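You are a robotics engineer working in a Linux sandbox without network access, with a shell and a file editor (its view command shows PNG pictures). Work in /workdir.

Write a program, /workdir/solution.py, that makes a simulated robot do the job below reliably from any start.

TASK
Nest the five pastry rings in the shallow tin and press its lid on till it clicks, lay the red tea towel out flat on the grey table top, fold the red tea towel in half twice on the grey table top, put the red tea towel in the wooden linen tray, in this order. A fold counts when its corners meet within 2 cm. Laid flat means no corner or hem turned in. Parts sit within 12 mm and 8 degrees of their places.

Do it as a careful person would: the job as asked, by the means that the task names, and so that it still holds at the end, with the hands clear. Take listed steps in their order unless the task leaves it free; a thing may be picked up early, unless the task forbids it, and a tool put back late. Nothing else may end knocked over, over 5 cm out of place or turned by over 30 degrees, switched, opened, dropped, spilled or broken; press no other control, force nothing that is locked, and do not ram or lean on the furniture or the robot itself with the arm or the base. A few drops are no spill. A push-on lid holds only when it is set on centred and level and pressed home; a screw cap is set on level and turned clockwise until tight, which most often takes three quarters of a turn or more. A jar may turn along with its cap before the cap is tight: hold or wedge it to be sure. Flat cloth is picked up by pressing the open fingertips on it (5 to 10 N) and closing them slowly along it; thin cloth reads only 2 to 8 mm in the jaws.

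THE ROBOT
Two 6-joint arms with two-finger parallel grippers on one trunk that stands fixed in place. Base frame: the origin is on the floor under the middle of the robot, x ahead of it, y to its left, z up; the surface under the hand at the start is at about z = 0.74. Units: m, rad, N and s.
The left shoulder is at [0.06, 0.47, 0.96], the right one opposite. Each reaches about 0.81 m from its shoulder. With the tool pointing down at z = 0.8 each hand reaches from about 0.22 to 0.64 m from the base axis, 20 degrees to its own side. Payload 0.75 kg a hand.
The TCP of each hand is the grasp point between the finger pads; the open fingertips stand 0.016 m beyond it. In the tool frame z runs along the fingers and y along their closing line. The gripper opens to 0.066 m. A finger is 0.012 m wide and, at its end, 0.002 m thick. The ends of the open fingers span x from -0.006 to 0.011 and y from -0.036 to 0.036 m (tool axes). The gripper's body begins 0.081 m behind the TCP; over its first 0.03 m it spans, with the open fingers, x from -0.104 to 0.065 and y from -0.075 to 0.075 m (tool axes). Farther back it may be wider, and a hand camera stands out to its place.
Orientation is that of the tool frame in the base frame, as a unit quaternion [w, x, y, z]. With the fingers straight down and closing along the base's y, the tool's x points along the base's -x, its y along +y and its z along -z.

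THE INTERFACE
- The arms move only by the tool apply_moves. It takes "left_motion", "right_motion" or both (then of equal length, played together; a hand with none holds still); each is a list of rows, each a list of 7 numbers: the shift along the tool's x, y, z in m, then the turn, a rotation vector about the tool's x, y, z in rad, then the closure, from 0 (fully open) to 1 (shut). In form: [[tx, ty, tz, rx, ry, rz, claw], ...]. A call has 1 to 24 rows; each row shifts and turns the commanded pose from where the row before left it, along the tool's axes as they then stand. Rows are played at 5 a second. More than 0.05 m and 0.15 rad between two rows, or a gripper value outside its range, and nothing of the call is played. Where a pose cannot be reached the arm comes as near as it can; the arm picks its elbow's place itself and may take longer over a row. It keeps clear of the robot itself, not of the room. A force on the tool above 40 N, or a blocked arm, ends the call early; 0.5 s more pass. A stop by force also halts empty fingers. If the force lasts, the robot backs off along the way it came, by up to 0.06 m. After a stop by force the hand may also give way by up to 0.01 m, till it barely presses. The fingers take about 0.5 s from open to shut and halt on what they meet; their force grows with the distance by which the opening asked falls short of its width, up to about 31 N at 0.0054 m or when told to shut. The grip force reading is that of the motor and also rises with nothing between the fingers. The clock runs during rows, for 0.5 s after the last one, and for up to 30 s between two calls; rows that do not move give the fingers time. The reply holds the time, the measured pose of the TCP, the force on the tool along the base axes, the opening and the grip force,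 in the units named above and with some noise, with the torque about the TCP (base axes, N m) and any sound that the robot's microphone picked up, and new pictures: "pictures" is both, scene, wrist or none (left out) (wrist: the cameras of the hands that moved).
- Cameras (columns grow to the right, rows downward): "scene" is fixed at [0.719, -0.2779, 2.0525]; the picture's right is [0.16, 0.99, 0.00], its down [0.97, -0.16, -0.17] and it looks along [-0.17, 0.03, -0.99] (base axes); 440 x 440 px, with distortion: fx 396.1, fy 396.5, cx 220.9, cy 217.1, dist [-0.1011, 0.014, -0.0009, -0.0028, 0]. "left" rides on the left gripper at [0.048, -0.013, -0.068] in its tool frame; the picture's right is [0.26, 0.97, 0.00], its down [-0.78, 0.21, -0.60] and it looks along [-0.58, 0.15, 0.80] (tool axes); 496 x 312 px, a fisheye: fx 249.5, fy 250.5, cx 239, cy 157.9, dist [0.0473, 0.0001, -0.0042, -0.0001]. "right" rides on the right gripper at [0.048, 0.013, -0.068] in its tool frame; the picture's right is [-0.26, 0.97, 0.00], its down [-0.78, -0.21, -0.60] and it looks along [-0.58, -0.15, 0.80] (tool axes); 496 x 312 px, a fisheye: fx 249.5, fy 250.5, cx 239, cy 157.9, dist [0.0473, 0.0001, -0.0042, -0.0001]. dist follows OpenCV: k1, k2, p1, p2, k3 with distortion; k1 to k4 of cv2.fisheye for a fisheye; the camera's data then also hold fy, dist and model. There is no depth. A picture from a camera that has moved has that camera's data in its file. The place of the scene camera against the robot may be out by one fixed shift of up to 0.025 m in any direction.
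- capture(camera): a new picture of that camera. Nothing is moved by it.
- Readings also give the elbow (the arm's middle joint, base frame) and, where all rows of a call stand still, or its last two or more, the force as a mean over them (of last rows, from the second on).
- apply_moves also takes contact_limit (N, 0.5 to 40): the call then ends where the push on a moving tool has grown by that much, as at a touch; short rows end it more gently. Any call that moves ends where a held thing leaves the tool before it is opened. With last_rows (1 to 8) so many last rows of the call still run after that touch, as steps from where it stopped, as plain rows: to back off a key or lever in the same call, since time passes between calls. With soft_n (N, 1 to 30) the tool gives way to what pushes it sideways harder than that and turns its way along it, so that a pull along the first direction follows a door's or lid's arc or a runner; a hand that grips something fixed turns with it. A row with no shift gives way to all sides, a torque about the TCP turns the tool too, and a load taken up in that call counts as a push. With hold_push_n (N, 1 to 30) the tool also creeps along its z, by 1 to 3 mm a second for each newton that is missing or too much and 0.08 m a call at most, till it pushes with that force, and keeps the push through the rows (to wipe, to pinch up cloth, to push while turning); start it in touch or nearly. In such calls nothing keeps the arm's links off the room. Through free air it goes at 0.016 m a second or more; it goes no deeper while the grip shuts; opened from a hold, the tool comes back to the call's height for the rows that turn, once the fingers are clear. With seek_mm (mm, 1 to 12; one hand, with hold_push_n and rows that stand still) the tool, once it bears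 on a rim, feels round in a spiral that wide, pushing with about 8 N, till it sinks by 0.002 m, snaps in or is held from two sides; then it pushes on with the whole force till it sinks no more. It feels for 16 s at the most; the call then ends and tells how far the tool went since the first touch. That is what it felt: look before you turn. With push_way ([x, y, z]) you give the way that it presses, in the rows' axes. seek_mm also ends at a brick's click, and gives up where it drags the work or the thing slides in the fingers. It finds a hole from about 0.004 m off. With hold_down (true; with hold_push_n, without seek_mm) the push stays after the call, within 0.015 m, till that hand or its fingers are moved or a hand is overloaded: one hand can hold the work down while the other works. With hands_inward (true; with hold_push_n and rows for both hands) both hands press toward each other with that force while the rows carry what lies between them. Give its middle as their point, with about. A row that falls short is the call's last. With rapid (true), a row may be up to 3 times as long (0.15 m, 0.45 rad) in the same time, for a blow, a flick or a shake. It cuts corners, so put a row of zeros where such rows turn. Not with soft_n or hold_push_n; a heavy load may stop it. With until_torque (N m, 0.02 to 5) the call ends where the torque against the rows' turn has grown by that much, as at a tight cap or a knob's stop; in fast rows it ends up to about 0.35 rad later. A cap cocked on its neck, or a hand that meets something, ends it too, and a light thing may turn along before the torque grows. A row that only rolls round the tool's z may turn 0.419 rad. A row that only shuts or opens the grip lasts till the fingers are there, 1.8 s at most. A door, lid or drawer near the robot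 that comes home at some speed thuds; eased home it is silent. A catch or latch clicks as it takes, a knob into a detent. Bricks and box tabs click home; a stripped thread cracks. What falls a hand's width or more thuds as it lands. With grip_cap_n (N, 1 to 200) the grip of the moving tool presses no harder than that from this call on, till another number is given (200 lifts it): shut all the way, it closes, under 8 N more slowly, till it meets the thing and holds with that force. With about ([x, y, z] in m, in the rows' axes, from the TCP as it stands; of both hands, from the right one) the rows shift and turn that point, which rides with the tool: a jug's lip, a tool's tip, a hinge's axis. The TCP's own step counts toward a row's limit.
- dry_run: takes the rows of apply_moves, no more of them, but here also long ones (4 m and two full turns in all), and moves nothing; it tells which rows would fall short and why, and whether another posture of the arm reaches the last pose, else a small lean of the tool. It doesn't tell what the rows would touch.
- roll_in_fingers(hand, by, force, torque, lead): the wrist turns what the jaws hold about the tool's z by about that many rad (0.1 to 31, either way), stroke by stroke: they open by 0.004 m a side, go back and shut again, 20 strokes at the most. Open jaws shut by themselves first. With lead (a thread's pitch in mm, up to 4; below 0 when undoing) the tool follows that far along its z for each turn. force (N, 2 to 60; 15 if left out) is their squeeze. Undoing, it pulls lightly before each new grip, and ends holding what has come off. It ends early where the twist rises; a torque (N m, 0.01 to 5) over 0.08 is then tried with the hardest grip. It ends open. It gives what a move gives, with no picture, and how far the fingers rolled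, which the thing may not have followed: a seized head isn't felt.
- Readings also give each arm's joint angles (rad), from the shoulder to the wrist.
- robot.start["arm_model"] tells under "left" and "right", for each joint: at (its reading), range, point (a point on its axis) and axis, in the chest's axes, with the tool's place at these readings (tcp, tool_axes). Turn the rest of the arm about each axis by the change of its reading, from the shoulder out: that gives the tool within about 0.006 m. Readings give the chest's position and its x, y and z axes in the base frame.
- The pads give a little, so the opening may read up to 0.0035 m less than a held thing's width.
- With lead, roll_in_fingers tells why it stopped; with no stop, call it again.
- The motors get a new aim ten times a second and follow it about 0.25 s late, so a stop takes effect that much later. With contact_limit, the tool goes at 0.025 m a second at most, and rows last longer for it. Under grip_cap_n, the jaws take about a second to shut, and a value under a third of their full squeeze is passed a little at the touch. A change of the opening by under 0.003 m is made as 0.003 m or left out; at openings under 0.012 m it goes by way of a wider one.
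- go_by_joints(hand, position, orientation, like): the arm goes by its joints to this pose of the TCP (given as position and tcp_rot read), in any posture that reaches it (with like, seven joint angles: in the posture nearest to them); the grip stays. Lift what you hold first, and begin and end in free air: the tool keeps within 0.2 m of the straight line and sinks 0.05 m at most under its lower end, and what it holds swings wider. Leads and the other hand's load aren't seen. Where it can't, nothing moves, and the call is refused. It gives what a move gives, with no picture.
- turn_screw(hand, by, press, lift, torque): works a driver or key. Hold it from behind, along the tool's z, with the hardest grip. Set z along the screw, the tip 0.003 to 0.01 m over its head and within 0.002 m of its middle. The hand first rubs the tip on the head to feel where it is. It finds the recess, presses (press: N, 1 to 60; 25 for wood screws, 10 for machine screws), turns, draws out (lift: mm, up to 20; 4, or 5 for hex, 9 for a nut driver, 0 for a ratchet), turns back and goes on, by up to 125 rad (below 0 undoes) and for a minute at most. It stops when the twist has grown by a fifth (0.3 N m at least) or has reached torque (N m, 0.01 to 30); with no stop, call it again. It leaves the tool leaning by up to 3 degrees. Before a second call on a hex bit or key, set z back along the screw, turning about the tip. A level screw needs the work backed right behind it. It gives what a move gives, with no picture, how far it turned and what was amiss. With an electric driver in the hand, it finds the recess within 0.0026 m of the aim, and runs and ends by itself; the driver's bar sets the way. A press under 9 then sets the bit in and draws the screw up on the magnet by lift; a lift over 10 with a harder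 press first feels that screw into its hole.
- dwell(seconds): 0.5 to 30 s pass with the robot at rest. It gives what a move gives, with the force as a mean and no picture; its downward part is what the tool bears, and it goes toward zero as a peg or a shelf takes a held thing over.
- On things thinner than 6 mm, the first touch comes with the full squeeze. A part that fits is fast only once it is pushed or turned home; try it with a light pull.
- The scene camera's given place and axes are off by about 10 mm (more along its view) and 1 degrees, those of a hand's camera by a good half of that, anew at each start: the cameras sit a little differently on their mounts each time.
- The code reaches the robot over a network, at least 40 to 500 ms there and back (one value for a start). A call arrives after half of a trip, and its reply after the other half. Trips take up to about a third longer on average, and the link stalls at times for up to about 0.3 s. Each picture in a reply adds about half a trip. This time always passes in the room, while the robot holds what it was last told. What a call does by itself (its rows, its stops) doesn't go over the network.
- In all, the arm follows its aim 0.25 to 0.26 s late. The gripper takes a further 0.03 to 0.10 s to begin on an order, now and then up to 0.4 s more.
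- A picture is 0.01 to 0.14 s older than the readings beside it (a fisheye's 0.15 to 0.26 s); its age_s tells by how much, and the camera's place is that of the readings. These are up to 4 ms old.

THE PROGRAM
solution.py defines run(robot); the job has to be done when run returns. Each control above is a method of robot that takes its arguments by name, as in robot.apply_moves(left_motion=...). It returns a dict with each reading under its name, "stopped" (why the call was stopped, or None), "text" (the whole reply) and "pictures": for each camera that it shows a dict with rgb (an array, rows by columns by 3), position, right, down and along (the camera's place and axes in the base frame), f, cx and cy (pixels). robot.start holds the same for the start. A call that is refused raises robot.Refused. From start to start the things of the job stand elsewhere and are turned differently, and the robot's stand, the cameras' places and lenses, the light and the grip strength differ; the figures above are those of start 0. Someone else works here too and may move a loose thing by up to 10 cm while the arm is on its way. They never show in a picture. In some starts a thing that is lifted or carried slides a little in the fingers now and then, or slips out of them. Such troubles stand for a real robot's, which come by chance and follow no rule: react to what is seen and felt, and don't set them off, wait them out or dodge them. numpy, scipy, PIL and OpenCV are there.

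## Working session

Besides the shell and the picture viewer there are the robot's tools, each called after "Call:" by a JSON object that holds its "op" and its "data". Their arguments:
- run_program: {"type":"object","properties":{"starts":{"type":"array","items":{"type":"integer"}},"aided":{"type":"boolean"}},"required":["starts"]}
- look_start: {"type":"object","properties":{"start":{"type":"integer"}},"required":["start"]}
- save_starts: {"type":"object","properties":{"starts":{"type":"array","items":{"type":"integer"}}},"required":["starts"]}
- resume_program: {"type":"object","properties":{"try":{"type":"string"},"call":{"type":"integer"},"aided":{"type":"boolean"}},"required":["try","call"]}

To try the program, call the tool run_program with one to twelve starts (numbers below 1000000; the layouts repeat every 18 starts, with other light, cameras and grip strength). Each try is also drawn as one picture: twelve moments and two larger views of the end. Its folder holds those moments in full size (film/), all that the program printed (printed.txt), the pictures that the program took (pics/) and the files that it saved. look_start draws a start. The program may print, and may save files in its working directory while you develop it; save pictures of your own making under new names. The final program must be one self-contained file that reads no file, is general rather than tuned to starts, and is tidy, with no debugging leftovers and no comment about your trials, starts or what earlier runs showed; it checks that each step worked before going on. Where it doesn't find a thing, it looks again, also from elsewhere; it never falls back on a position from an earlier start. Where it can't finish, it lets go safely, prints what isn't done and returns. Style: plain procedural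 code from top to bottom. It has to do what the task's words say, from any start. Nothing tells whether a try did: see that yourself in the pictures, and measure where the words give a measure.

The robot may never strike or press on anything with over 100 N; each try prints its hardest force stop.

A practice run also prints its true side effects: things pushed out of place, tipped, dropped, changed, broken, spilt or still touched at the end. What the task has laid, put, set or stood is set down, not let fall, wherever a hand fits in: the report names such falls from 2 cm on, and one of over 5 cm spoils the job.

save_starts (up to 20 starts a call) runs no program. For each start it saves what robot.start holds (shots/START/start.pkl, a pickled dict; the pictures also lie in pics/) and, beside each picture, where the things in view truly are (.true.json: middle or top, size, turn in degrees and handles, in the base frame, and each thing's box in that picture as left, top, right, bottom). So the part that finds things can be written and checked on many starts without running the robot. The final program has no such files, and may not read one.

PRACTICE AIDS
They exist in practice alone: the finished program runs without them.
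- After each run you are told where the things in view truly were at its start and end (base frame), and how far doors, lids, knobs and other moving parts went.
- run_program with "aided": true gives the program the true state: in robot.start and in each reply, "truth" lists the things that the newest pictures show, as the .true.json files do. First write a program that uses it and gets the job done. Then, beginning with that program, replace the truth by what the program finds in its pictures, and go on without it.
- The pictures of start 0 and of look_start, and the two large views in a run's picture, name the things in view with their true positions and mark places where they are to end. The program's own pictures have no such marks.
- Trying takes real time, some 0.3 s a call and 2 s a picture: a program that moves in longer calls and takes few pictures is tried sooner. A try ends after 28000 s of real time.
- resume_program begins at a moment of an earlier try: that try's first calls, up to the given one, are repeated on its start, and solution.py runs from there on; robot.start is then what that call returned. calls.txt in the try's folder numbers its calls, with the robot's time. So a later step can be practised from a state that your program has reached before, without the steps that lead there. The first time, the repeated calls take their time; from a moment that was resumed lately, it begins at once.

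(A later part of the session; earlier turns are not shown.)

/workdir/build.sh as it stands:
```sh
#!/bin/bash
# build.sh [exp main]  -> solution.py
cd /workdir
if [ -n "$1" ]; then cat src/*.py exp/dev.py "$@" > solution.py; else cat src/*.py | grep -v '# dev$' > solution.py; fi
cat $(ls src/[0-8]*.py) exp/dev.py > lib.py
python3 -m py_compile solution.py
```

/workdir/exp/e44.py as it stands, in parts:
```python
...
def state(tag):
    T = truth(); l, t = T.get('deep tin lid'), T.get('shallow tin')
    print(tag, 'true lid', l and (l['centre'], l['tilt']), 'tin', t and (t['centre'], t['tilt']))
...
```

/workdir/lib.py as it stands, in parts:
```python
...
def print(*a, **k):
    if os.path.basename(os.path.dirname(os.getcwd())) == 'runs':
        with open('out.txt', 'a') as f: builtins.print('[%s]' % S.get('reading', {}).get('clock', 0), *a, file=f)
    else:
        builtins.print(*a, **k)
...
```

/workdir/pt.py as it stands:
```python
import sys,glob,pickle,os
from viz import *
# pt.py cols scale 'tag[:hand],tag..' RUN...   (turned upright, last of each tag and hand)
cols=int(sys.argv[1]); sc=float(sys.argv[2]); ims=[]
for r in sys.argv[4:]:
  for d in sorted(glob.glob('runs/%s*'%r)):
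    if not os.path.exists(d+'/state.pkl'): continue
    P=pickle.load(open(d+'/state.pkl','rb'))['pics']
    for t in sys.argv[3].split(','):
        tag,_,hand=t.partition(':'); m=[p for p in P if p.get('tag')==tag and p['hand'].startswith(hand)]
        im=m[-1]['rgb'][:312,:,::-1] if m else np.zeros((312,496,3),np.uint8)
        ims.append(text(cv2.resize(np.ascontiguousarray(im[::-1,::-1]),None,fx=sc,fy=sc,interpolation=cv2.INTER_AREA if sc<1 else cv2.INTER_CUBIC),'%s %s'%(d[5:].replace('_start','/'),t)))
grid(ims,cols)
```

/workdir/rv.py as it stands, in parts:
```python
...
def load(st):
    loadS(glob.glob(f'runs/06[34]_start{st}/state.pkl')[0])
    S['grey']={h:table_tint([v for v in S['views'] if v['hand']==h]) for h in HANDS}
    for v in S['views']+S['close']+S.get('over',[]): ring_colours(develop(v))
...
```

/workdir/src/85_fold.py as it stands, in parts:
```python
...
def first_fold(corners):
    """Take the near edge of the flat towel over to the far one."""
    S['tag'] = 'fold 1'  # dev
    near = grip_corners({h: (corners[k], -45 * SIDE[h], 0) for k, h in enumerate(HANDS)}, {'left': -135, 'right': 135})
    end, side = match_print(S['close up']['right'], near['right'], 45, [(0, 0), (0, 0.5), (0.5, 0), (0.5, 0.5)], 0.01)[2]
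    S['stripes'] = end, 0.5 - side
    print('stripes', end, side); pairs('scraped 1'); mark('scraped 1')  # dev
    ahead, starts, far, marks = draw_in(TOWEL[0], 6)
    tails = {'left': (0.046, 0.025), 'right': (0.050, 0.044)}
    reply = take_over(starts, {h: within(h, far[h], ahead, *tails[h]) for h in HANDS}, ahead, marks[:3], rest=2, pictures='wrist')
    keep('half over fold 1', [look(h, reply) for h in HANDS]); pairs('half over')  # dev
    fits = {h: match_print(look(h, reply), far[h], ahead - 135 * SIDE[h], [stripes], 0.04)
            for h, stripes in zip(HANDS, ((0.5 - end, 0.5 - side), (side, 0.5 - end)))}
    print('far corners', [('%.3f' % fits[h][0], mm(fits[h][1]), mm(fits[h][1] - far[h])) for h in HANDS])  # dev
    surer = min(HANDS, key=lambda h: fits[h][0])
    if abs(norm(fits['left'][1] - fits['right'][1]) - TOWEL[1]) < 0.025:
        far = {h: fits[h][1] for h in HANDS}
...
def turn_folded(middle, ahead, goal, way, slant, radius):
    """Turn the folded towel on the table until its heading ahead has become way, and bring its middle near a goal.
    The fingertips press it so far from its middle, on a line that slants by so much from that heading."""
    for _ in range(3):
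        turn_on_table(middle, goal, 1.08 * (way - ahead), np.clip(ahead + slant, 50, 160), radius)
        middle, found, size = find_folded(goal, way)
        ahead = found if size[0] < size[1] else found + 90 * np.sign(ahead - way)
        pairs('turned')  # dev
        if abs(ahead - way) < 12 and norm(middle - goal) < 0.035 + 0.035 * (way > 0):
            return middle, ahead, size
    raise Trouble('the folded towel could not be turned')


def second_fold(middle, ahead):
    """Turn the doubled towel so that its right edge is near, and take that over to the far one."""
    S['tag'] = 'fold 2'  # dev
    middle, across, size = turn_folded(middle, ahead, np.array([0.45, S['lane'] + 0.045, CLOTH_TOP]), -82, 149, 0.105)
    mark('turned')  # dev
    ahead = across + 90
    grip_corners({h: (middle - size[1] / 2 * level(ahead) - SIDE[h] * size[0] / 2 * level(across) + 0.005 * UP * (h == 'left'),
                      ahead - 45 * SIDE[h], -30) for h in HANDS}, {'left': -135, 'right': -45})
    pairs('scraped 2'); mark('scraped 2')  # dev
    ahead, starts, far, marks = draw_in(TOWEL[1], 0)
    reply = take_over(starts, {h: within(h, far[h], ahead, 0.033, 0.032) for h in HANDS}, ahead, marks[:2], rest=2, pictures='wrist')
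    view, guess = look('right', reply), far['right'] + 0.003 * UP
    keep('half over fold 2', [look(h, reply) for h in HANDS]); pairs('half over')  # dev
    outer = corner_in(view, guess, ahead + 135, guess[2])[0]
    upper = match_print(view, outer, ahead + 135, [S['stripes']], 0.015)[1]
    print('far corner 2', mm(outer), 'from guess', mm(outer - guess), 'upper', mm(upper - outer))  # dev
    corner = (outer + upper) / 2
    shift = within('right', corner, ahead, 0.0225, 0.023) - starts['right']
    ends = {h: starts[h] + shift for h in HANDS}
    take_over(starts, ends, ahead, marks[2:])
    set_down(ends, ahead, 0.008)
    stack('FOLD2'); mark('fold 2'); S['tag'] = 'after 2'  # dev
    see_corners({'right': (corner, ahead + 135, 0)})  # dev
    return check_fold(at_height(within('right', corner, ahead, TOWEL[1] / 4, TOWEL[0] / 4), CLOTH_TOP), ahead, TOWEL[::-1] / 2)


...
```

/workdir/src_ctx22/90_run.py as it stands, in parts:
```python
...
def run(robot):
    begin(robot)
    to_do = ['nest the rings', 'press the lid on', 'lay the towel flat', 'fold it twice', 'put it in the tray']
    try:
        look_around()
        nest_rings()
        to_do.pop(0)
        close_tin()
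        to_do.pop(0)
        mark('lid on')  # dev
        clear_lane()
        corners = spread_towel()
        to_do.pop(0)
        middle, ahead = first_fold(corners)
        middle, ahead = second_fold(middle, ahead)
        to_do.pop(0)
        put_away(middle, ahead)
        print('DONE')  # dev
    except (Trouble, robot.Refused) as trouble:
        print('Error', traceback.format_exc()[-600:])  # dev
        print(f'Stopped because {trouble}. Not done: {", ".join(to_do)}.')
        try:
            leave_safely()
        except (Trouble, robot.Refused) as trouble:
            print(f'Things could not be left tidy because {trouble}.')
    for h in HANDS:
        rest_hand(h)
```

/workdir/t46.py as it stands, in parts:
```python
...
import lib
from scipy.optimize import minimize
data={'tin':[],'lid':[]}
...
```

View /workdir/v/a.png

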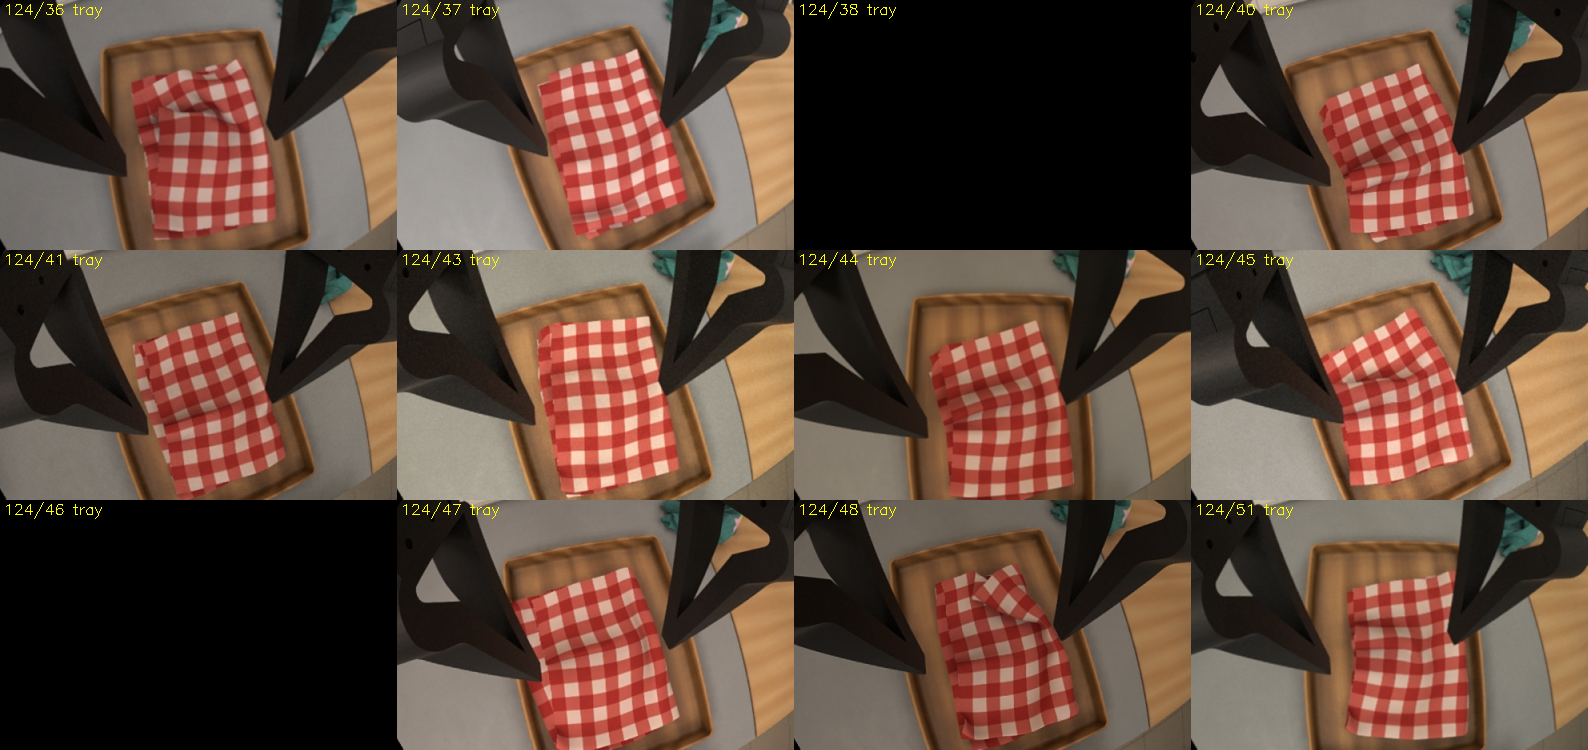

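```bash
cd /workdir && cat src/60_nest.py; wc -l src/*.py
```

```text
# ---------------------------------------------------------------- nesting the rings and closing the tin

ARM = 'left'                # the arm on whose side they lie
PAD_X = 0.0035              # the middle of the finger pads in the tool's x
ABOVE_ALL = 0.835           # a height of the TCP at which the empty hand clears the things
CARRY = 0.803               # a height of its foot at which a carried thing clears the others
TIN_FLOOR = 0.004
LID_SEAT = 0.006            # where the lid's edge comes to rest on the tin
KNOB = (0.047, 0.022)       # height and width
BODY = np.array([[x, y, z] for z, back, side in ((-0.081, -0.104, 0.075), (-0.06, 0.035, 0.03))
                 for x in np.linspace(back, 0.065, 5) for y in np.linspace(-side, side, 5)])
OVERVIEW = [(0.27, 0.29, 0, -20), (0.27, 0.17, -20, -20), (0.27, 0.05, -20, -20), (0.37, 0.11, -20, -20),
            (0.42, 0.17, -40, -20), (0.52, 0.17, -40, 0), (0.57, 0.23, 20, -10), (0.45, 0.30, 10, -15)]


def viewing(h, point, R, distance):
    """Where the TCP is when its camera sees this point well, just above the fingers."""
    return point - R @ (S['mount'][h][0] + distance * unit([-0.47, 0.1 * SIDE[h], 0.88]))


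def held_pose(view=None):
    p, R = view['tool'] if view else tool(ARM)
    return p + R @ S['held'][1], R @ S['held'][2]


def picture(reply=None):
    """A picture from the working hand; what that hand holds is masked."""
    view = ring_colours(look(ARM, reply))
    view['with held'] = view['free'].copy()
    if S['held']:
        foot, axis = held_pose(view)
        a = np.linspace(0, 2 * np.pi, 32)
        for _, r, low, high in TUBES[S['held'][0]]:
            hull = [np.c_[(r + 0.001) * np.cos(a), (r + 0.001) * np.sin(a), z + 0 * a] for z in (low, high)]
            cover(view, foot + np.concatenate(hull) @ swing(UP, axis).T, view['free'])
    return view


def safe_height():
    """How high the TCP has to be for the hand, and what it holds, to pass over the things."""
    if not S['held']:
        return ABOVE_ALL
    return max(ABOVE_ALL, CARRY + norm(S['held'][1]))


def fly_and_look(pose, **options):
    return picture(fly(ARM, pose, safe_height(), rest=2, pictures='wrist', **options))


def overview(shift=0.0):
    views = []
    for x, y, yaw, tilt in OVERVIEW:
        R = hand_axes(yaw + 400 * shift, tilt)
        views.append(fly_and_look((viewing(ARM, np.array([x + abs(shift) / 2, y + shift, 0.75]), R, 0.27), R)))
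    return views


def others_than(*names):
    held = S['held'][:1] if S['held'] else ()
    return {name: pose for name, pose in S['things'].items() if name not in names + held}


def nested(name):
    if name not in S['things'] or 'tin' not in S['things'] or S['held'] and S['held'][0] == name:
        return False
    (foot, axis), (base, up) = S['things'][name], S['things']['tin']
    return (norm((foot - base)[:2]) < 0.011 and abs(foot[2] - base[2] - TIN_FLOOR) < 0.0045
            and degrees_between(axis, up) < (7 if name == 'red' else 20))


def note(name, pose):
    """Keep where a thing is; the rings in the tin go along with it."""
    if name == 'tin' and name in S['things'] and norm(pose[0] - S['things'][name][0]) > 0.004:
        for ring in list(filter(nested, RINGS)):
            S['things'][ring] = (S['things'][ring][0] + pose[0] - S['things'][name][0], pose[1])
    S['things'][name] = pose


def candidates(name, views):
    """Poses at which these pictures may show a thing. A filled tin is known by its largest ring."""
    if name == 'tin' and nested('red'):
        return [(foot - TIN_FLOOR * axis, axis) for (foot, axis), _ in search_round('red', views, {})[:2]]
    return [pose for pose, score in search_round(name, views, others_than(name))[:3] if score > 0.7 * SEEN]


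def close_look(point, yaw, distance=0.14, tilt=5):
    """A picture of a point from near by, with about this heading and tilt of the hand."""
    choices = []
    for turn in (0, -20, 20, -40, 40, -70, 70):
        for lean in range(-30, 46, 5):
            R = hand_axes(yaw + turn, lean)
            pose = raised((viewing(ARM, point, R, distance), R), safe_height())
            choices.append((abs(turn) / 40 + abs(lean - tilt) / 30, pose, []))
    return fly_and_look(handiest(ARM, choices))


def confirm(name, pose):
    """Look from two sides, near by, whether a thing is about here, and keep where it is if so."""
    place = middle_of(name, pose)
    views = [close_look(place, heading(place - shoulder(ARM)) + turn) for turn in (40, -10)]
    shown = 'red' if name == 'tin' and nested('red') else name
    others = others_than(name, shown) if shown == name else {}
    pose, score = fit_round(shown, (pose[0] + TIN_FLOOR * UP * (shown != name), pose[1]), views,
                            (12, 8, 5, 4, 3, 2, 1.5), others)
    if score < SURE:
        pose, score = max((pose, score), best_stance(shown, middle_of(shown, pose), views, others), key=second)
    trace('confirm', shown, pose, score, views)  # dev
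    if min(score - 0.05, fit_round(shown, pose, views[-1:], (1.5,), others)[1]) < SEEN:
        return False
    if shown != name:
        trust = np.diag([0.002, 0.002, 0.0005, 0.01, 0.01, 0.01]) ** 2
        ring, pose = pose, fit_round(name, (pose[0] - TIN_FLOOR * UP, UP), views, (4, 3, 2, 1.5), {shown: pose}, trust)[0]
        note(name, pose)
        note(shown, ring)
        trace('tin', name, pose, score, views)  # dev
    else:
        note(name, pose)
    return True


def locate(name):
    """Find out exactly where a thing is; search the table for it if it is not where it was last seen."""
    if name in S['things'] and confirm(name, S['things'][name]):
        return
    for shift in (0.0, 0.05, -0.05):
        for pose in candidates(name, overview(shift)):
            if confirm(name, pose):
                return
    raise Trouble(f'the {name} part was not found')


def hindrance(name, width):
    """A cost, for a pose of the hand, that grows as the fingers or the gripper come near other things."""
    shape = np.r_[finger_points(width, 1), finger_points(width, -1), BODY]

    def cost(p, R):
        points = p + shape @ R.T
        ground = np.where(inside(S['board'], points) > -0.003, TABLE + BOARD[2], TABLE)
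        rooms = [points[:, 2] - ground + 0.003, np.maximum(S['tub'].query(points[:, :2])[0], points[:, 2] - TUB_TOP)]
        for other, (foot, axis) in others_than(name).items():
            along = (points - foot) @ axis
            across = norm(points - foot - along[:, None] * axis)
            rooms.append(np.maximum(across - TUBES[other][0][1], along - TUBES[other][-1][3]))
        return 300 * max(0.0, 0.007 - np.min(rooms)) + 10 * np.mean(np.min(rooms, axis=0) < 0.003)
    return cost


def holding(size):
    return size - 0.0055 < gap(ARM) < size + 0.004


def take(name, grips, size):
    """Grip a thing in the best of these ways (cost, pose) and lift it. True if it is in the hand."""
    foot, axis = S['things'][name]
    out, width = axis if axis[2] > 0.7 else UP, min(JAW, size + 0.015)
    p, R = handiest(ARM, [(cost, pose, [at_height(pose[0], 0.85)]) for cost, pose in grips], hindrance(name, width))
    print('take', name, 'hindrance', hindrance(name, width)(p, R), 'slack', slack(ARM, p, R), 'tilt', degrees_between(-R[:, 2], axis))  # dev
    fly(ARM, (p + 0.03 * out, R), ABOVE_ALL, claw=claw_for(width))
    settle(ARM, p + 0.014 * out, R, within=0.0012, tries=2)
    settle(ARM, p, R, within=0.0015, tries=2, speed=0.05)
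    jaws({ARM: size + 0.002}, rows=1)
    jaws({ARM: 0.0}, rows=1)
    p, R = tool(ARM)
    S['held'] = (name, R.T @ (foot - p), R.T @ axis)
    travel({ARM: [(p + 0.012 * out, R), (at_height(p, max(safe_height(), p[2] + 0.02)), R)]}, speed=0.12)
    print('gap', gap(ARM), S['reading'][ARM + '_grip_force'])  # dev
    return still_held(size)


def still_held(size):
    """Whether the thing is still in the fingers; they are opened if it is not."""
    if S['held'] and not holding(size):
        S['held'] = None
        jaws({ARM: JAW}, rows=1)
    return bool(S['held'])


def grip_tilt():
    """How far the fingers lean against the held thing's axis, in degrees."""
    return degrees_between(S['held'][2], -UP)


def top_grips(name, height, beyond):
    """Grips across a standing thing's axis at this height, the fingertips reaching so far past it."""
    foot, axis = S['things'][name]
    point, grips = foot + height * axis, []
    for turn in range(-105, 106, 15):
        for tilt in range(-30, 61, 5):
            R = swing(UP, axis) @ hand_axes(heading(point - shoulder(ARM)) + turn, tilt)
            grips.append((abs(turn) / 200 + abs(tilt) / 25, (point - R @ [PAD_X, 0, TIP - beyond], R)))
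    return grips


def side_grips(name):
    """Grips across a lying ring, near its rim, from which the hand can tip it upright."""
    foot, axis = S['things'][name]
    point, grips = foot + (RING_HEIGHT - 0.008) * axis, []
    for roll in range(-20, 21, 5):
        for tilt in range(-35, 30, 5):
            R = rot(np.radians(roll) * axis) @ swing(level(heading(axis)), axis) @ hand_axes(heading(axis), tilt)
            grips.append((abs(roll) / 30 + (tilt + 35) / 20, (point - R @ [PAD_X, 0, TIP - 0.004], R)))
    return grips


def measure_held(view, reaches=(10, 6, 4, 3, 2, 1.5)):
    """Find in a picture how the thing sits in the hand. True if it is seen there."""
    name, (p, R) = S['held'][0], view['tool']
    turned = block_diag(R, R)
    trust = turned @ np.diag([0.004, 0.002, 0.003, 0.04, 0.2, 0.1]) ** 2 @ turned.T
    (foot, axis), score = fit_round(name, held_pose(view), [dict(view, free=view['with held'])], reaches, trust=trust)
    trace('held', name, (foot, axis), score, [view], R.T @ (foot - p), R.T @ axis)  # dev
    if score > 0.9 * SEEN:
        S['held'] = (name, R.T @ (foot - p), R.T @ axis)
    return score > 0.9 * SEEN


def check_held(view):
    """Measure the held thing, and search wider for it if it has slid in the fingers."""
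    return measure_held(view) or measure_held(view, (30, 22, 16, 10, 6, 4, 3, 2, 1.5))


def upright(foot, R):
    """The tool pose, with axes near R, at which the held thing stands level with its foot here."""
    R = swing(R @ S['held'][2], UP) @ R
    return foot - R @ S['held'][1], R


def placing_axes(foot):
    """The axes with which the hand best sets the held thing down here."""
    poses = {turn: upright(foot, hand_axes(heading(foot - shoulder(ARM)) + turn)) for turn in range(-120, 121, 10)}
    choices = [(abs(turn) / 90, pose, [pose[0] + 0.06 * UP]) for turn, pose in poses.items()]
    return handiest(ARM, choices, hindrance(S['held'][0], gap(ARM) + 0.008))[1]


def let_go(width):
    """Open the fingers and lift them off the thing."""
    jaws({ARM: width}, rows=2)
    S['things'][S['held'][0]] = held_pose()
    S['held'] = None
    p, R = tool(ARM)
    move(ARM, p + 0.018 * UP, R, speed=0.08)
    return picture(move(ARM, p + 0.04 * UP, R, claw=0, rest=1, pictures='wrist'))


def set_aside():
    """Stand the held thing on a free part of the board, leaning as little as the gripper's body allows."""
    name, choices = S['held'][0], []
    radius = TUBES[name][0][1]
    check_held(picture())
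    for spot in plane((0.28, 0.0), (0.5, 0.4), TABLE + BOARD[2], 0.02).reshape(-1, 3):
        room = min([norm((spot - foot)[:2]) - TUBES[other][0][1] for other, (foot, _) in others_than().items()])
        if min(inside(S['board'], spot), room) < radius + 0.012:
            continue
        for yaw in range(-180, 180, 20):
            R = upright(spot, hand_axes(yaw))[1]
            lean = max(0.0, degrees_between(-R[:, 2], UP) - 55)
            R = rot(np.radians(lean) * unit(np.cross(-R[:, 2], UP))) @ R
            p = spot + (0.001 + radius * np.sin(np.radians(lean))) * UP - R @ S['held'][1]
            choices.append((-10 * min(room, 0.07), (p, R), [at_height(p, 0.85)]))
    p, R = handiest(ARM, choices, hindrance(name, gap(ARM) + 0.014))
    print('aside', p, 'tilt', degrees_between(-R[:, 2], UP), 'lean', degrees_between(R @ S['held'][2], UP), hindrance(name, gap(ARM) + 0.014)(p, R))  # dev
    fly(ARM, (p + 0.02 * UP, R), safe_height() + 0.02)
    settle(ARM, p + 0.006 * UP, R, tries=1, speed=0.06)
    settle(ARM, p, R, within=0.0015, tries=2, speed=0.04)
    let_go(gap(ARM) + 0.014)
    S['things'][name] = (at_height(S['things'][name][0], TABLE + BOARD[2]), UP)


def stand_up(name):
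    """Set up a ring that lies on its side. One that has toppled off the board has its foot toward the board."""
    foot, axis = S['things'][name]
    depths = [inside(S['board'], foot + along * axis) for along in (0, RING_HEIGHT)]
    if depths[1] > depths[0]:
        S['things'][name] = (foot + RING_HEIGHT * axis, -axis)
    if take(name, side_grips(name), 2 * RINGS[name]):
        set_aside()


def seat_tin():
    """Draw the empty tin onto the board with a fingertip if it rests on the board's edge."""
    for _ in range(3):
        foot, axis = S['things']['tin']
        depth = inside(S['board'], foot)
        print('tin depth', depth, 'tilt', degrees_between(axis, UP))  # dev
        if degrees_between(axis, UP) < 6 and (depth > 0.013 or foot[2] < TABLE + BOARD[2] / 2):
            return
        spots = [at_height(foot, TABLE + BOARD[2]) + far * level(way)
                 for far in np.arange(0.01, 0.037, 0.002) for way in range(0, 360, 10)]
        rooms = [min(norm((spot - place)[:2]) - TUBES[other][0][1] - 0.035
                     for other, (place, _) in others_than('tin').items()) for spot in spots]
        spot = spots[np.argmax([min(inside(S['board'], spot), 0.022) + 3 * min(room - 0.006, 0)
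                                - 0.1 * norm(spot - foot) for spot, room in zip(spots, rooms)])]
        way, z = unit((spot - foot) * [1, 1, 0]), TABLE + BOARD[2] + TIN_FLOOR + 0.002
        start, end = at_height(foot + 0.018 * way, z), at_height(spot + 0.0245 * way, z)
        choices = [(abs(turn - 90) / 90, (start - R @ [PAD_X, 0, TIP], R), [])
                   for turn, R in ((turn, hand_axes(heading(way) + side * turn)) for turn in (60, 90, 120) for side in (-1, 1))]
        p, R = handiest(ARM, choices, hindrance('tin', 0.0))
        fly(ARM, (p + 0.03 * UP, R), ABOVE_ALL, claw=1)
        settle(ARM, p, R, within=0.0015, tries=2, speed=0.04)
        move(ARM, p + end - start, R, speed=0.04)
        travel({ARM: [(p + end - start - 0.004 * way + 0.004 * UP, R), (at_height(p + end - start, ABOVE_ALL), R)]}, speed=0.1)
        jaws({ARM: JAW}, rows=1)
        S['things']['tin'] = (spot, UP)
        locate('tin')


def measure_target(name, view, reach):
    """Find the tin, or a ring in it, anew in this picture. True if it is there."""
    foot = S['things'][name][0]
    if name in ('tin', 'red'):
        trust = np.diag([0.004, 0.004, 0.0007, 0.01, 0.01, 0.01]) ** 2
        reaches = [r for r in (14, 9, 6, 4, 3, 2, 1.5) if r < 1500 * reach]
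        (foot, _), score = fit_round(name, (foot, UP), [view], reaches, others_than(name, 'lid'), trust)
    else:
        foot, score = fit_rim(name, foot, view, reach)
        if score < SEEN:
            return measure_target('red', view, 0.003) and nested(name)
    trace('target', name, (foot, UP), score, [view])  # dev
    if score > SEEN:
        note(name, (foot, UP))
    return score > SEEN


def line_up(goal, R, size):
    """Bring the held thing's foot to this point, by sight. Returns the last picture."""
    for _ in range(4):
        view = picture(settle(ARM, *upright(goal, R), tries=1, speed=0.07, rest=1, pictures='wrist'))
        if not holding(size) or not measure_held(view, (6, 4, 3, 2, 1.5)) or norm((held_pose()[0] - goal)[:2]) < 0.0012:
            break
    print('off', (held_pose()[0] - goal) * 1000)  # dev
    return view


def insert(name, target):
    """Lower the held ring into the tin or the next larger ring, and let it go."""
    size = 2 * RINGS[name]
    for _ in range(5):
        rim = S['things'][target][0] + TUBES[target][-1][3] * UP
        R = placing_axes(rim)
        view = fly_and_look(upright(rim + 0.025 * UP + 0.02 * unit(-R[:, 0] * [1, 1, 0]), R))
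        if not still_held(size):
            return
        if not check_held(view) or degrees_between(R @ S['held'][2], UP) > 40:
            break
        if not measure_target(target, view, 0.01):
            locate('tin')
            continue
        rim = S['things'][target][0] + TUBES[target][-1][3] * UP
        view = line_up(rim + 0.005 * UP, R, size)
        if not still_held(size):
            return
        if norm((held_pose()[0] - rim)[:2]) > 0.003:
            continue
        floor = S['things']['tin'][0][2] + TIN_FLOOR
        p, R = upright(at_height(rim, floor + 0.001), R)
        below = -np.min((np.r_[finger_points(size, 1), finger_points(size, -1)] @ R.T)[:, 2])
        p[2] = max(p[2], rim[2] + below + 0.004)
        settle(ARM, *upright(rim - 0.002 * UP, R), tries=1, speed=0.03)
        print('down', (held_pose()[0] - rim) * 1000, S['reading'][ARM + '_contact_force'])  # dev
        move(ARM, p, R, speed=0.04)
        print('down', (tool(ARM)[0] - p) * 1000, S['reading'][ARM + '_contact_force'])  # dev
        if tool(ARM)[0][2] < rim[2] + below + 0.002:
            settle(ARM, p, R, within=0.002, tries=2, speed=0.04)
        if tool(ARM)[0][2] < p[2] + 0.004:
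            view = let_go(size + 0.008)
            S['things'][name] = (at_height(rim, floor), UP)
            if not measure_target(name, view, 0.005):
                locate('tin' if name != 'red' else name)
            return
    set_aside()


def nest_rings():
    order = ['tin', *RINGS]
    locate('tin')
    seat_tin()
    for _ in range(14):
        name = next((ring for ring in RINGS if not nested(ring)), None)
        if name is None:
            return
        locate(name)
        if S['things'][name][1][2] < 0.7:
            stand_up(name)
        elif not nested(name) and take(name, top_grips(name, RING_HEIGHT - 0.0045, 0.0045), 2 * RINGS[name]):
            if grip_tilt() > 32:
                set_aside()
            else:
                insert(name, order[order.index(name) - 1])
    raise Trouble('the rings would not nest')


def press_lid(R):
    """Lower the held lid over the rings onto the tin and press it home. True if it snaps."""
    tin, ring = S['things']['tin'][0], S['things']['red'][0]
    line_up(at_height((tin + ring) / 2, ring[2] + RING_HEIGHT + 0.005), R, KNOB[1])
    if not still_held(KNOB[1]):
        return False
    settle(ARM, *upright(at_height((tin + ring) / 2, ring[2] + RING_HEIGHT - 0.004), R), tries=1, speed=0.03)
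    settle(ARM, *upright(tin + 0.017 * UP, R), tries=2, speed=0.03)
    S['heard'] = ''
    for z in np.arange(0.011, -0.03, -0.003):
        snapped = 'snap' in S['heard']
        move(ARM, *upright(tin + z * UP, R), speed=0.03)
        print('press', (held_pose()[0] - tin) * 1000, S['reading'][ARM + '_contact_force'], S['heard'])  # dev
        pushing = S['reading'][ARM + '_contact_force'][2]
        if snapped or ARM in S['adrift'] or pushing > (30 if held_pose()[0][2] < tin[2] + 0.012 else 14):
            break
    move(ARM, *tool(ARM), speed=0.05)
    return 'snap' in S['heard']


def close_tin():
    for _ in range(7):
        if not S['held']:
            locate('tin')
            locate('lid')
            if S['things']['lid'][1][2] < 0.7 or not take('lid', top_grips('lid', KNOB[0], 0.005), KNOB[1]):
                continue
            if grip_tilt() > 43:
                set_aside()
                continue
        tin = S['things']['tin'][0]
        R = placing_axes(tin)
        ahead = unit(-R[:, 0] * [1, 1, 0])
        view = fly_and_look(upright(at_height(tin, CARRY) - 0.07 * R[:, 1] - 0.015 * ahead, R))
        if not still_held(KNOB[1]):
            continue
        check_held(view)
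        if not measure_target('red', view, 0.008):
            locate('tin')
            continue
        if not measure_target('tin', view, 0.003):
            note('tin', (S['things']['red'][0] - TIN_FLOOR * UP, UP))
        fly(ARM, upright(at_height(S['things']['tin'][0], CARRY), R), safe_height())
        if press_lid(R):
            let_go(KNOB[1] + 0.015)
            return
    raise Trouble('the lid would not snap on')


def level_frame(views):
    """Tip the arms' frame about the shoulders until the things on the board stand at the board's height."""
    feet = np.array([foot for foot, axis in S['things'].values() if axis[2] > 0.99 and inside(S['board'], foot) > 0.005])
    if len(feet):
        ahead = feet[:, 0] - shoulder(ARM)[0]
        turn = np.array([0.0, np.clip(np.median((feet[:, 2] - TABLE - BOARD[2]) / ahead), -0.03, 0.03), 0.0])
        print('level', turn)  # dev
        for h in HANDS:
            S['errors'][h][15:18] += turn
        for name, (foot, axis) in S['things'].items():
            S['things'][name] = (shoulder(ARM) + rot(turn) @ (foot - shoulder(ARM)), rot(turn) @ axis)
        for view in views:
            place_view(view)


def take_stock(survey_views):
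    """Find the board, the tub and, roughly, the rings, the tin and the lid."""
    views = [ring_colours(view) for view in survey_views if view['hand'] == ARM]
    for shift in (0.0, 0.05, -0.05):
        views += overview(shift)
        S['board'] = find_slab(BOARD, views, (0.1, -0.1), (0.7, 0.5))
        if S['board']:
            break
    else:
        raise Trouble('the pastry board was not found')
    for name in (*RINGS, 'tin', 'lid'):
        for pose in candidates(name, views)[:1]:
            S['things'][name] = pose
    level_frame(views + survey_views)
    S['board'] = find_slab(BOARD, views, (0.1, -0.1), (0.7, 0.5)) or S['board']
    S['tub'] = find_tub(views)
    for name, pose in S['things'].items(): trace('found', name, pose, 0, [])  # dev
   167 src/10_base.py
   186 src/20_motion.py
   113 src/30_camera.py
   141 src/40_calib.py
    67 src/45_table.py
   232 src/50_round.py
   474 src/60_nest.py
   400 src/70_cloth.py
   135 src/80_towel.py
   210 src/85_fold.py
    52 src/90_run.py
  2177 total
```

```bash
cd /workdir && for d in runs/130_start* runs/128_start*; do echo -n "${d:5} "; grep -h "\] folded" $d/out.txt | sed 's/.*folded //; s/\(\.[0-9]\)[0-9]*$/\1/' | tr '\n' '|'; python3 -c "
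import pickle;print(' lane %.3f'%pickle.load(open('$d/state.pkl','rb'))['lane'])"; done | sed 's/0\.\([0-9]\{3\}\)[0-9]*/\1/g'
```

```text
130_start36 418 -186 [261 358 ] -1.2|451 -156 [263 367] -83.5|411 -185 [178 272] 0.0|415 -154 [184 272] 87.6|415 -153 [182 273] 87.0| lane -200
130_start39 424 -161 [264 0.36 ] 0.0|446 -122 [263 363 ] -80.8|402 -159 [179 276 ] 5.4|411 -114 [184 273] 103.2|411 -114 [184 272 ] 103.5| lane -163
130_start41 423 -85 [262 358] 4.4|454 -53 [264  367] -86.2|402 -96 [178 277] 4.8|409 -51 [183 268] 104.5|410 -51 [183 269] 104.5| lane -095
130_start43 425 -148 [260 370] 1.1|454 -100 [264 369] -83.5|404 -108 [194 272] 4.5|413 -102 [191 275] 99.9| lane -147
130_start44 427 -79 [263 0.36  ] 3.3|445 -53 [265  372] -80.9|419 -81 [196 282] 2.1|410 -45 [199 278] 84.8|410 -45 [199 278] 84.8| lane -095
130_start45 417 -126 [273 360] 10.3|443 -115 [268 368] -83.9|409 -116 [189 279] 9.3|412 -105 [193 273] 99.8|412 -106 [192 274 ] 99.6| lane -156
130_start46 432 -150 [264 363] 2.5|444 -120 [262 364 ] -78.6|415 -142 [181 274 ] 14.6|411 -108 [186 274 ] 81.7|411 -107 [187  274] 81.6| lane -158
130_start47 416 -128 [260 366 ] 5.3|445 -100 [261 359] -82.8|398 -123 [173 278] 0.7|413 -92 [178 279] 94.6|413 -92 [178  277] 94.6| lane -143
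130_start48 420 -126 [261 362] 1.9|442 -93 [261  361] -77.6|404 -113 [174 274] 4.6|412 -83 [176 270] 99.6|412 -83 [176 271] 99.6| lane -134
130_start49 412 -101 [260 357] -0.9|442 -71 [261  365] -81.5|404 -91 [181 271] 7.3|412 -69 [184 271] 102.0|412 -69 [184 271] 102.0| lane -115
130_start61 434 -146 [259 363] -1.5|442 -104 [253 368] -78.4|421 -126 [193 272] 6.0|413 -92 [196 273] 101.4|413 -93 [196 274] 101.3| lane -147
130_start72 429 -203 [262 366] 0.0|450 -161 [264 368] -84.4|439 -189 [206 278] -1.9|414 -153 [206  280] 88.9|414 -153 [206 279] 88.5| lane -200
128_start38 437 -128 [259 369] -77.9|427 -105 [189 264] 91.7|427 -105 [0.19   262] 92.4| lane -166
128_start61 440 -109 [259 368] -77.8|444 -78 [178 0.28 ] 90.0|444 -78 [177 281] 90.7|444 -78 [177 281] 90.7| lane -147
128_start62 439 -59 [264 367] -80.2|430 -42 [182 281] 77.5|430 -43 [182 280] 77.5| lane -095
128_start63 440 -119 [259  364] -81.4|424 -101 [185 260] 93.1|423 -101 [185 260] 93.1| lane -156
128_start64 445 -122 [264 369] -82.3|422 -108 [188 266] 81.2|422 -109 [188 265] 81.3| lane -158
128_start65 437 -106 [260 368] -76.1|434 -82 [186 268] 90.0|434 -83 [186 268] 90.0| lane -143
128_start66 434 -95 [262 367] -78.1|433 -55 [198 269] 87.9|428 -79 [200 272] 83.9|428 -82 [200 271] 84.5|428 -83 [200 272] 83.9| lane -134
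128_start67 443 -75 [266 365] -80.3|425 -54 [184 272] 98.8|425 -54 [184 271] 99.3| lane -115
128_start69 443 -98 [260 367] -83.3|426 -75 [193 273] 73.7|426 -75 [193 272] 73.6| lane -140
128_start70 433 -97 [263 363] -80.8|431 -72 [183  269] 98.3|431 -73 [182 268] 98.3| lane -134
128_start71 436 -89 [265 367] -78.7| lane -126
128_start72  lane -200
```

```bash
cd /workdir && python3 - <<'E'
p='src/85_fold.py'; s=open(p).read()
s=s.replace("< 0.035 + 0.035 * (way > 0):","< 0.04:")
s=s.replace("'right': (0.050, 0.044)","'right': (0.053, 0.044)").replace("0.0225, 0.023) - starts","0.0225, 0.025) - starts")
open(p,'w').write(s)
p='src/90_run.py'; s=open(p).read()
s=s.replace("""    except (Trouble, robot.Refused) as trouble:
        print('Error'""","""    except (Trouble, robot.Refused, ValueError) as trouble:
        print('Error'""")
s=s.replace("        except (Trouble, robot.Refused) as trouble:\n            print(f'Things","        except (Trouble, robot.Refused, ValueError) as trouble:\n            print(f'Things")
open(p,'w').write(s)
E
./build.sh && python3 -m pyflakes solution.py 2>&1 | head; grep -n "dev\|print(" solution.py; wc solution.py
```

```text
python3.13: No module named pyflakes
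451:def develop(view):
465:    return develop(place_view(raw_view(h, reply or {})))
1431:def match_print(view, guess, inward, choices, radius):
1951:    end, side = match_print(S['close up']['right'], near['right'], 45, [(0, 0), (0, 0.5), (0.5, 0), (0.5, 0.5)], 0.01)[2]
1956:    fits = {h: match_print(look(h, reply), far[h], ahead - 135 * SIDE[h], [stripes], 0.04)
2013:    upper = match_print(view, outer, ahead + 135, [S['stripes']], 0.015)[1]
2077:    take_stock([develop(view) for view in views])
2108:        print(f'Stopped because {trouble}. Not done: {", ".join(to_do)}.')
2112:            print(f'Things could not be left tidy because {trouble}.')
 2114 13569 99279 solution.py
```

```bash
cd /workdir && cat > lint.py <<'E'
import ast,builtins,sys
src=open('solution.py').read(); tree=ast.parse(src)
top=set(dir(builtins))
for n in tree.body:
    if isinstance(n,(ast.FunctionDef,ast.ClassDef)): top.add(n.name)
    elif isinstance(n,(ast.Import,ast.ImportFrom)): top|={(a.asname or a.name).split('.')[0] for a in n.names}
    elif isinstance(n,ast.Assign):
        for t in n.targets: top|={x.id for x in ast.walk(t) if isinstance(x,ast.Name)}
used=set()
for n in tree.body:
    loads={x.id for x in ast.walk(n) if isinstance(x,ast.Name) and isinstance(x.ctx,ast.Load)}; used|=loads
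    if isinstance(n,ast.FunctionDef):
        st={x.id for x in ast.walk(n) if isinstance(x,ast.Name) and isinstance(x.ctx,ast.Store)}
        args={a.arg for x in ast.walk(n) if isinstance(x,ast.arguments) for a in x.args+x.kwonlyargs+[y for y in (x.vararg,x.kwarg) if y]}
        inner={x.name for x in ast.walk(n) if isinstance(x,(ast.FunctionDef,ast.ExceptHandler))}
        if loads-st-args-inner-top: print('undefined',n.name,loads-st-args-inner-top)
        if (st|args)-loads-{'_'}: print('unused',n.name,(st|args)-loads-{'_'})
print('unused top',top-set(dir(builtins))-used-{'run'})
print('long',[i+1 for i,l in enumerate(src.split('\n')) if len(l)>135])
E
python3 lint.py
```

```text
unused settle_both {'R'}
unused bear_down {'R'}
unused scrape {'p'}
unused top {'on_plane', 'least_squares', 'LID_SEAT'}
long []
```

```bash
cd /workdir && grep -n "on_plane\|least_squares\|LID_SEAT" src/*.py exp/dev.py viz.py t1[4-7]*.py pt.py | head -20; grep -n -A8 "def on_plane" src/30_camera.py
```

```text
src/10_base.py:6:from scipy.optimize import least_squares, minimize
src/30_camera.py:32:def on_plane(view, uv, z):
src/60_nest.py:10:LID_SEAT = 0.006            # where the lid's edge comes to rest on the tin
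t149.py:26:        for s in (10,5,1): x=least_squares(res,x+1e-3,args=(s,),diff_step=None,x_scale=[.01]*3+[.03]*3,max_nfev=25,jac=lambda x,s:np.array([(res(x+e,s)-res(x-e,s))/(2*e.max()) for e in np.diag([.001]*3+[.003]*3)]).T).x
t149.py:32:    q=least_squares(lambda q:np.r_[true_camera('right',q,S['errors']['right'])[0]-v['place']-x[:3],0.3*rotvec(true_camera('right',q,S['errors']['right'])[1]@(rot(x[3:])@v['axes']).T)],v['q']).x
t150.py:13:        q=on_plane(v,project(v,o),0.745); px=tuple(int(x) for x in (329-((q[:2]-G[0,0,:2])/step))[::-1]); cv2.circle(im,px,3,(255,255,0),-1)
t152.py:13:        q=on_plane(v,project(v,o),0.745); px=tuple(int(x) for x in (269-((q[:2]-G[0,0,:2])/step))[::-1]); cv2.circle(im,px,3,(255,255,0),-1)
32:def on_plane(view, uv, z):
33-    """Where the rays of these pixels meet the level plane at height z."""
34-    d = bearings(view, np.asarray(uv, float)) @ view['axes'].T
35-    return view['place'] + d * ((z - view['place'][2]) / np.minimum(d[..., 2], -1e-3))[..., None]
36-
37-
38-def sample(image, uv, outside=0):
39-    """Values of an image at pixels, interpolated."""
40-    flat = np.asarray(uv, np.float32).reshape(-1, 2)
```

```bash
cd /workdir && python3 - <<'E'
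s=open('src/30_camera.py').read(); a=s.index('def on_plane'); b=s.index('def sample')
open('exp/dev.py','a').write('\n'+s[a:b]); open('src/30_camera.py','w').write(s[:a]+s[b:])
s=open('src/10_base.py').read().replace('import least_squares, minimize','import minimize'); open('src/10_base.py','w').write(s)
s=open('src/60_nest.py').read().replace("LID_SEAT = 0.006            # where the lid's edge comes to rest on the tin\n",""); open('src/60_nest.py','w').write(s)
E
./build.sh && python3 lint.py; cp solution.py final_v1.py
```

```text
unused settle_both {'R'}
unused bear_down {'R'}
unused scrape {'p'}
unused top set()
long []
```

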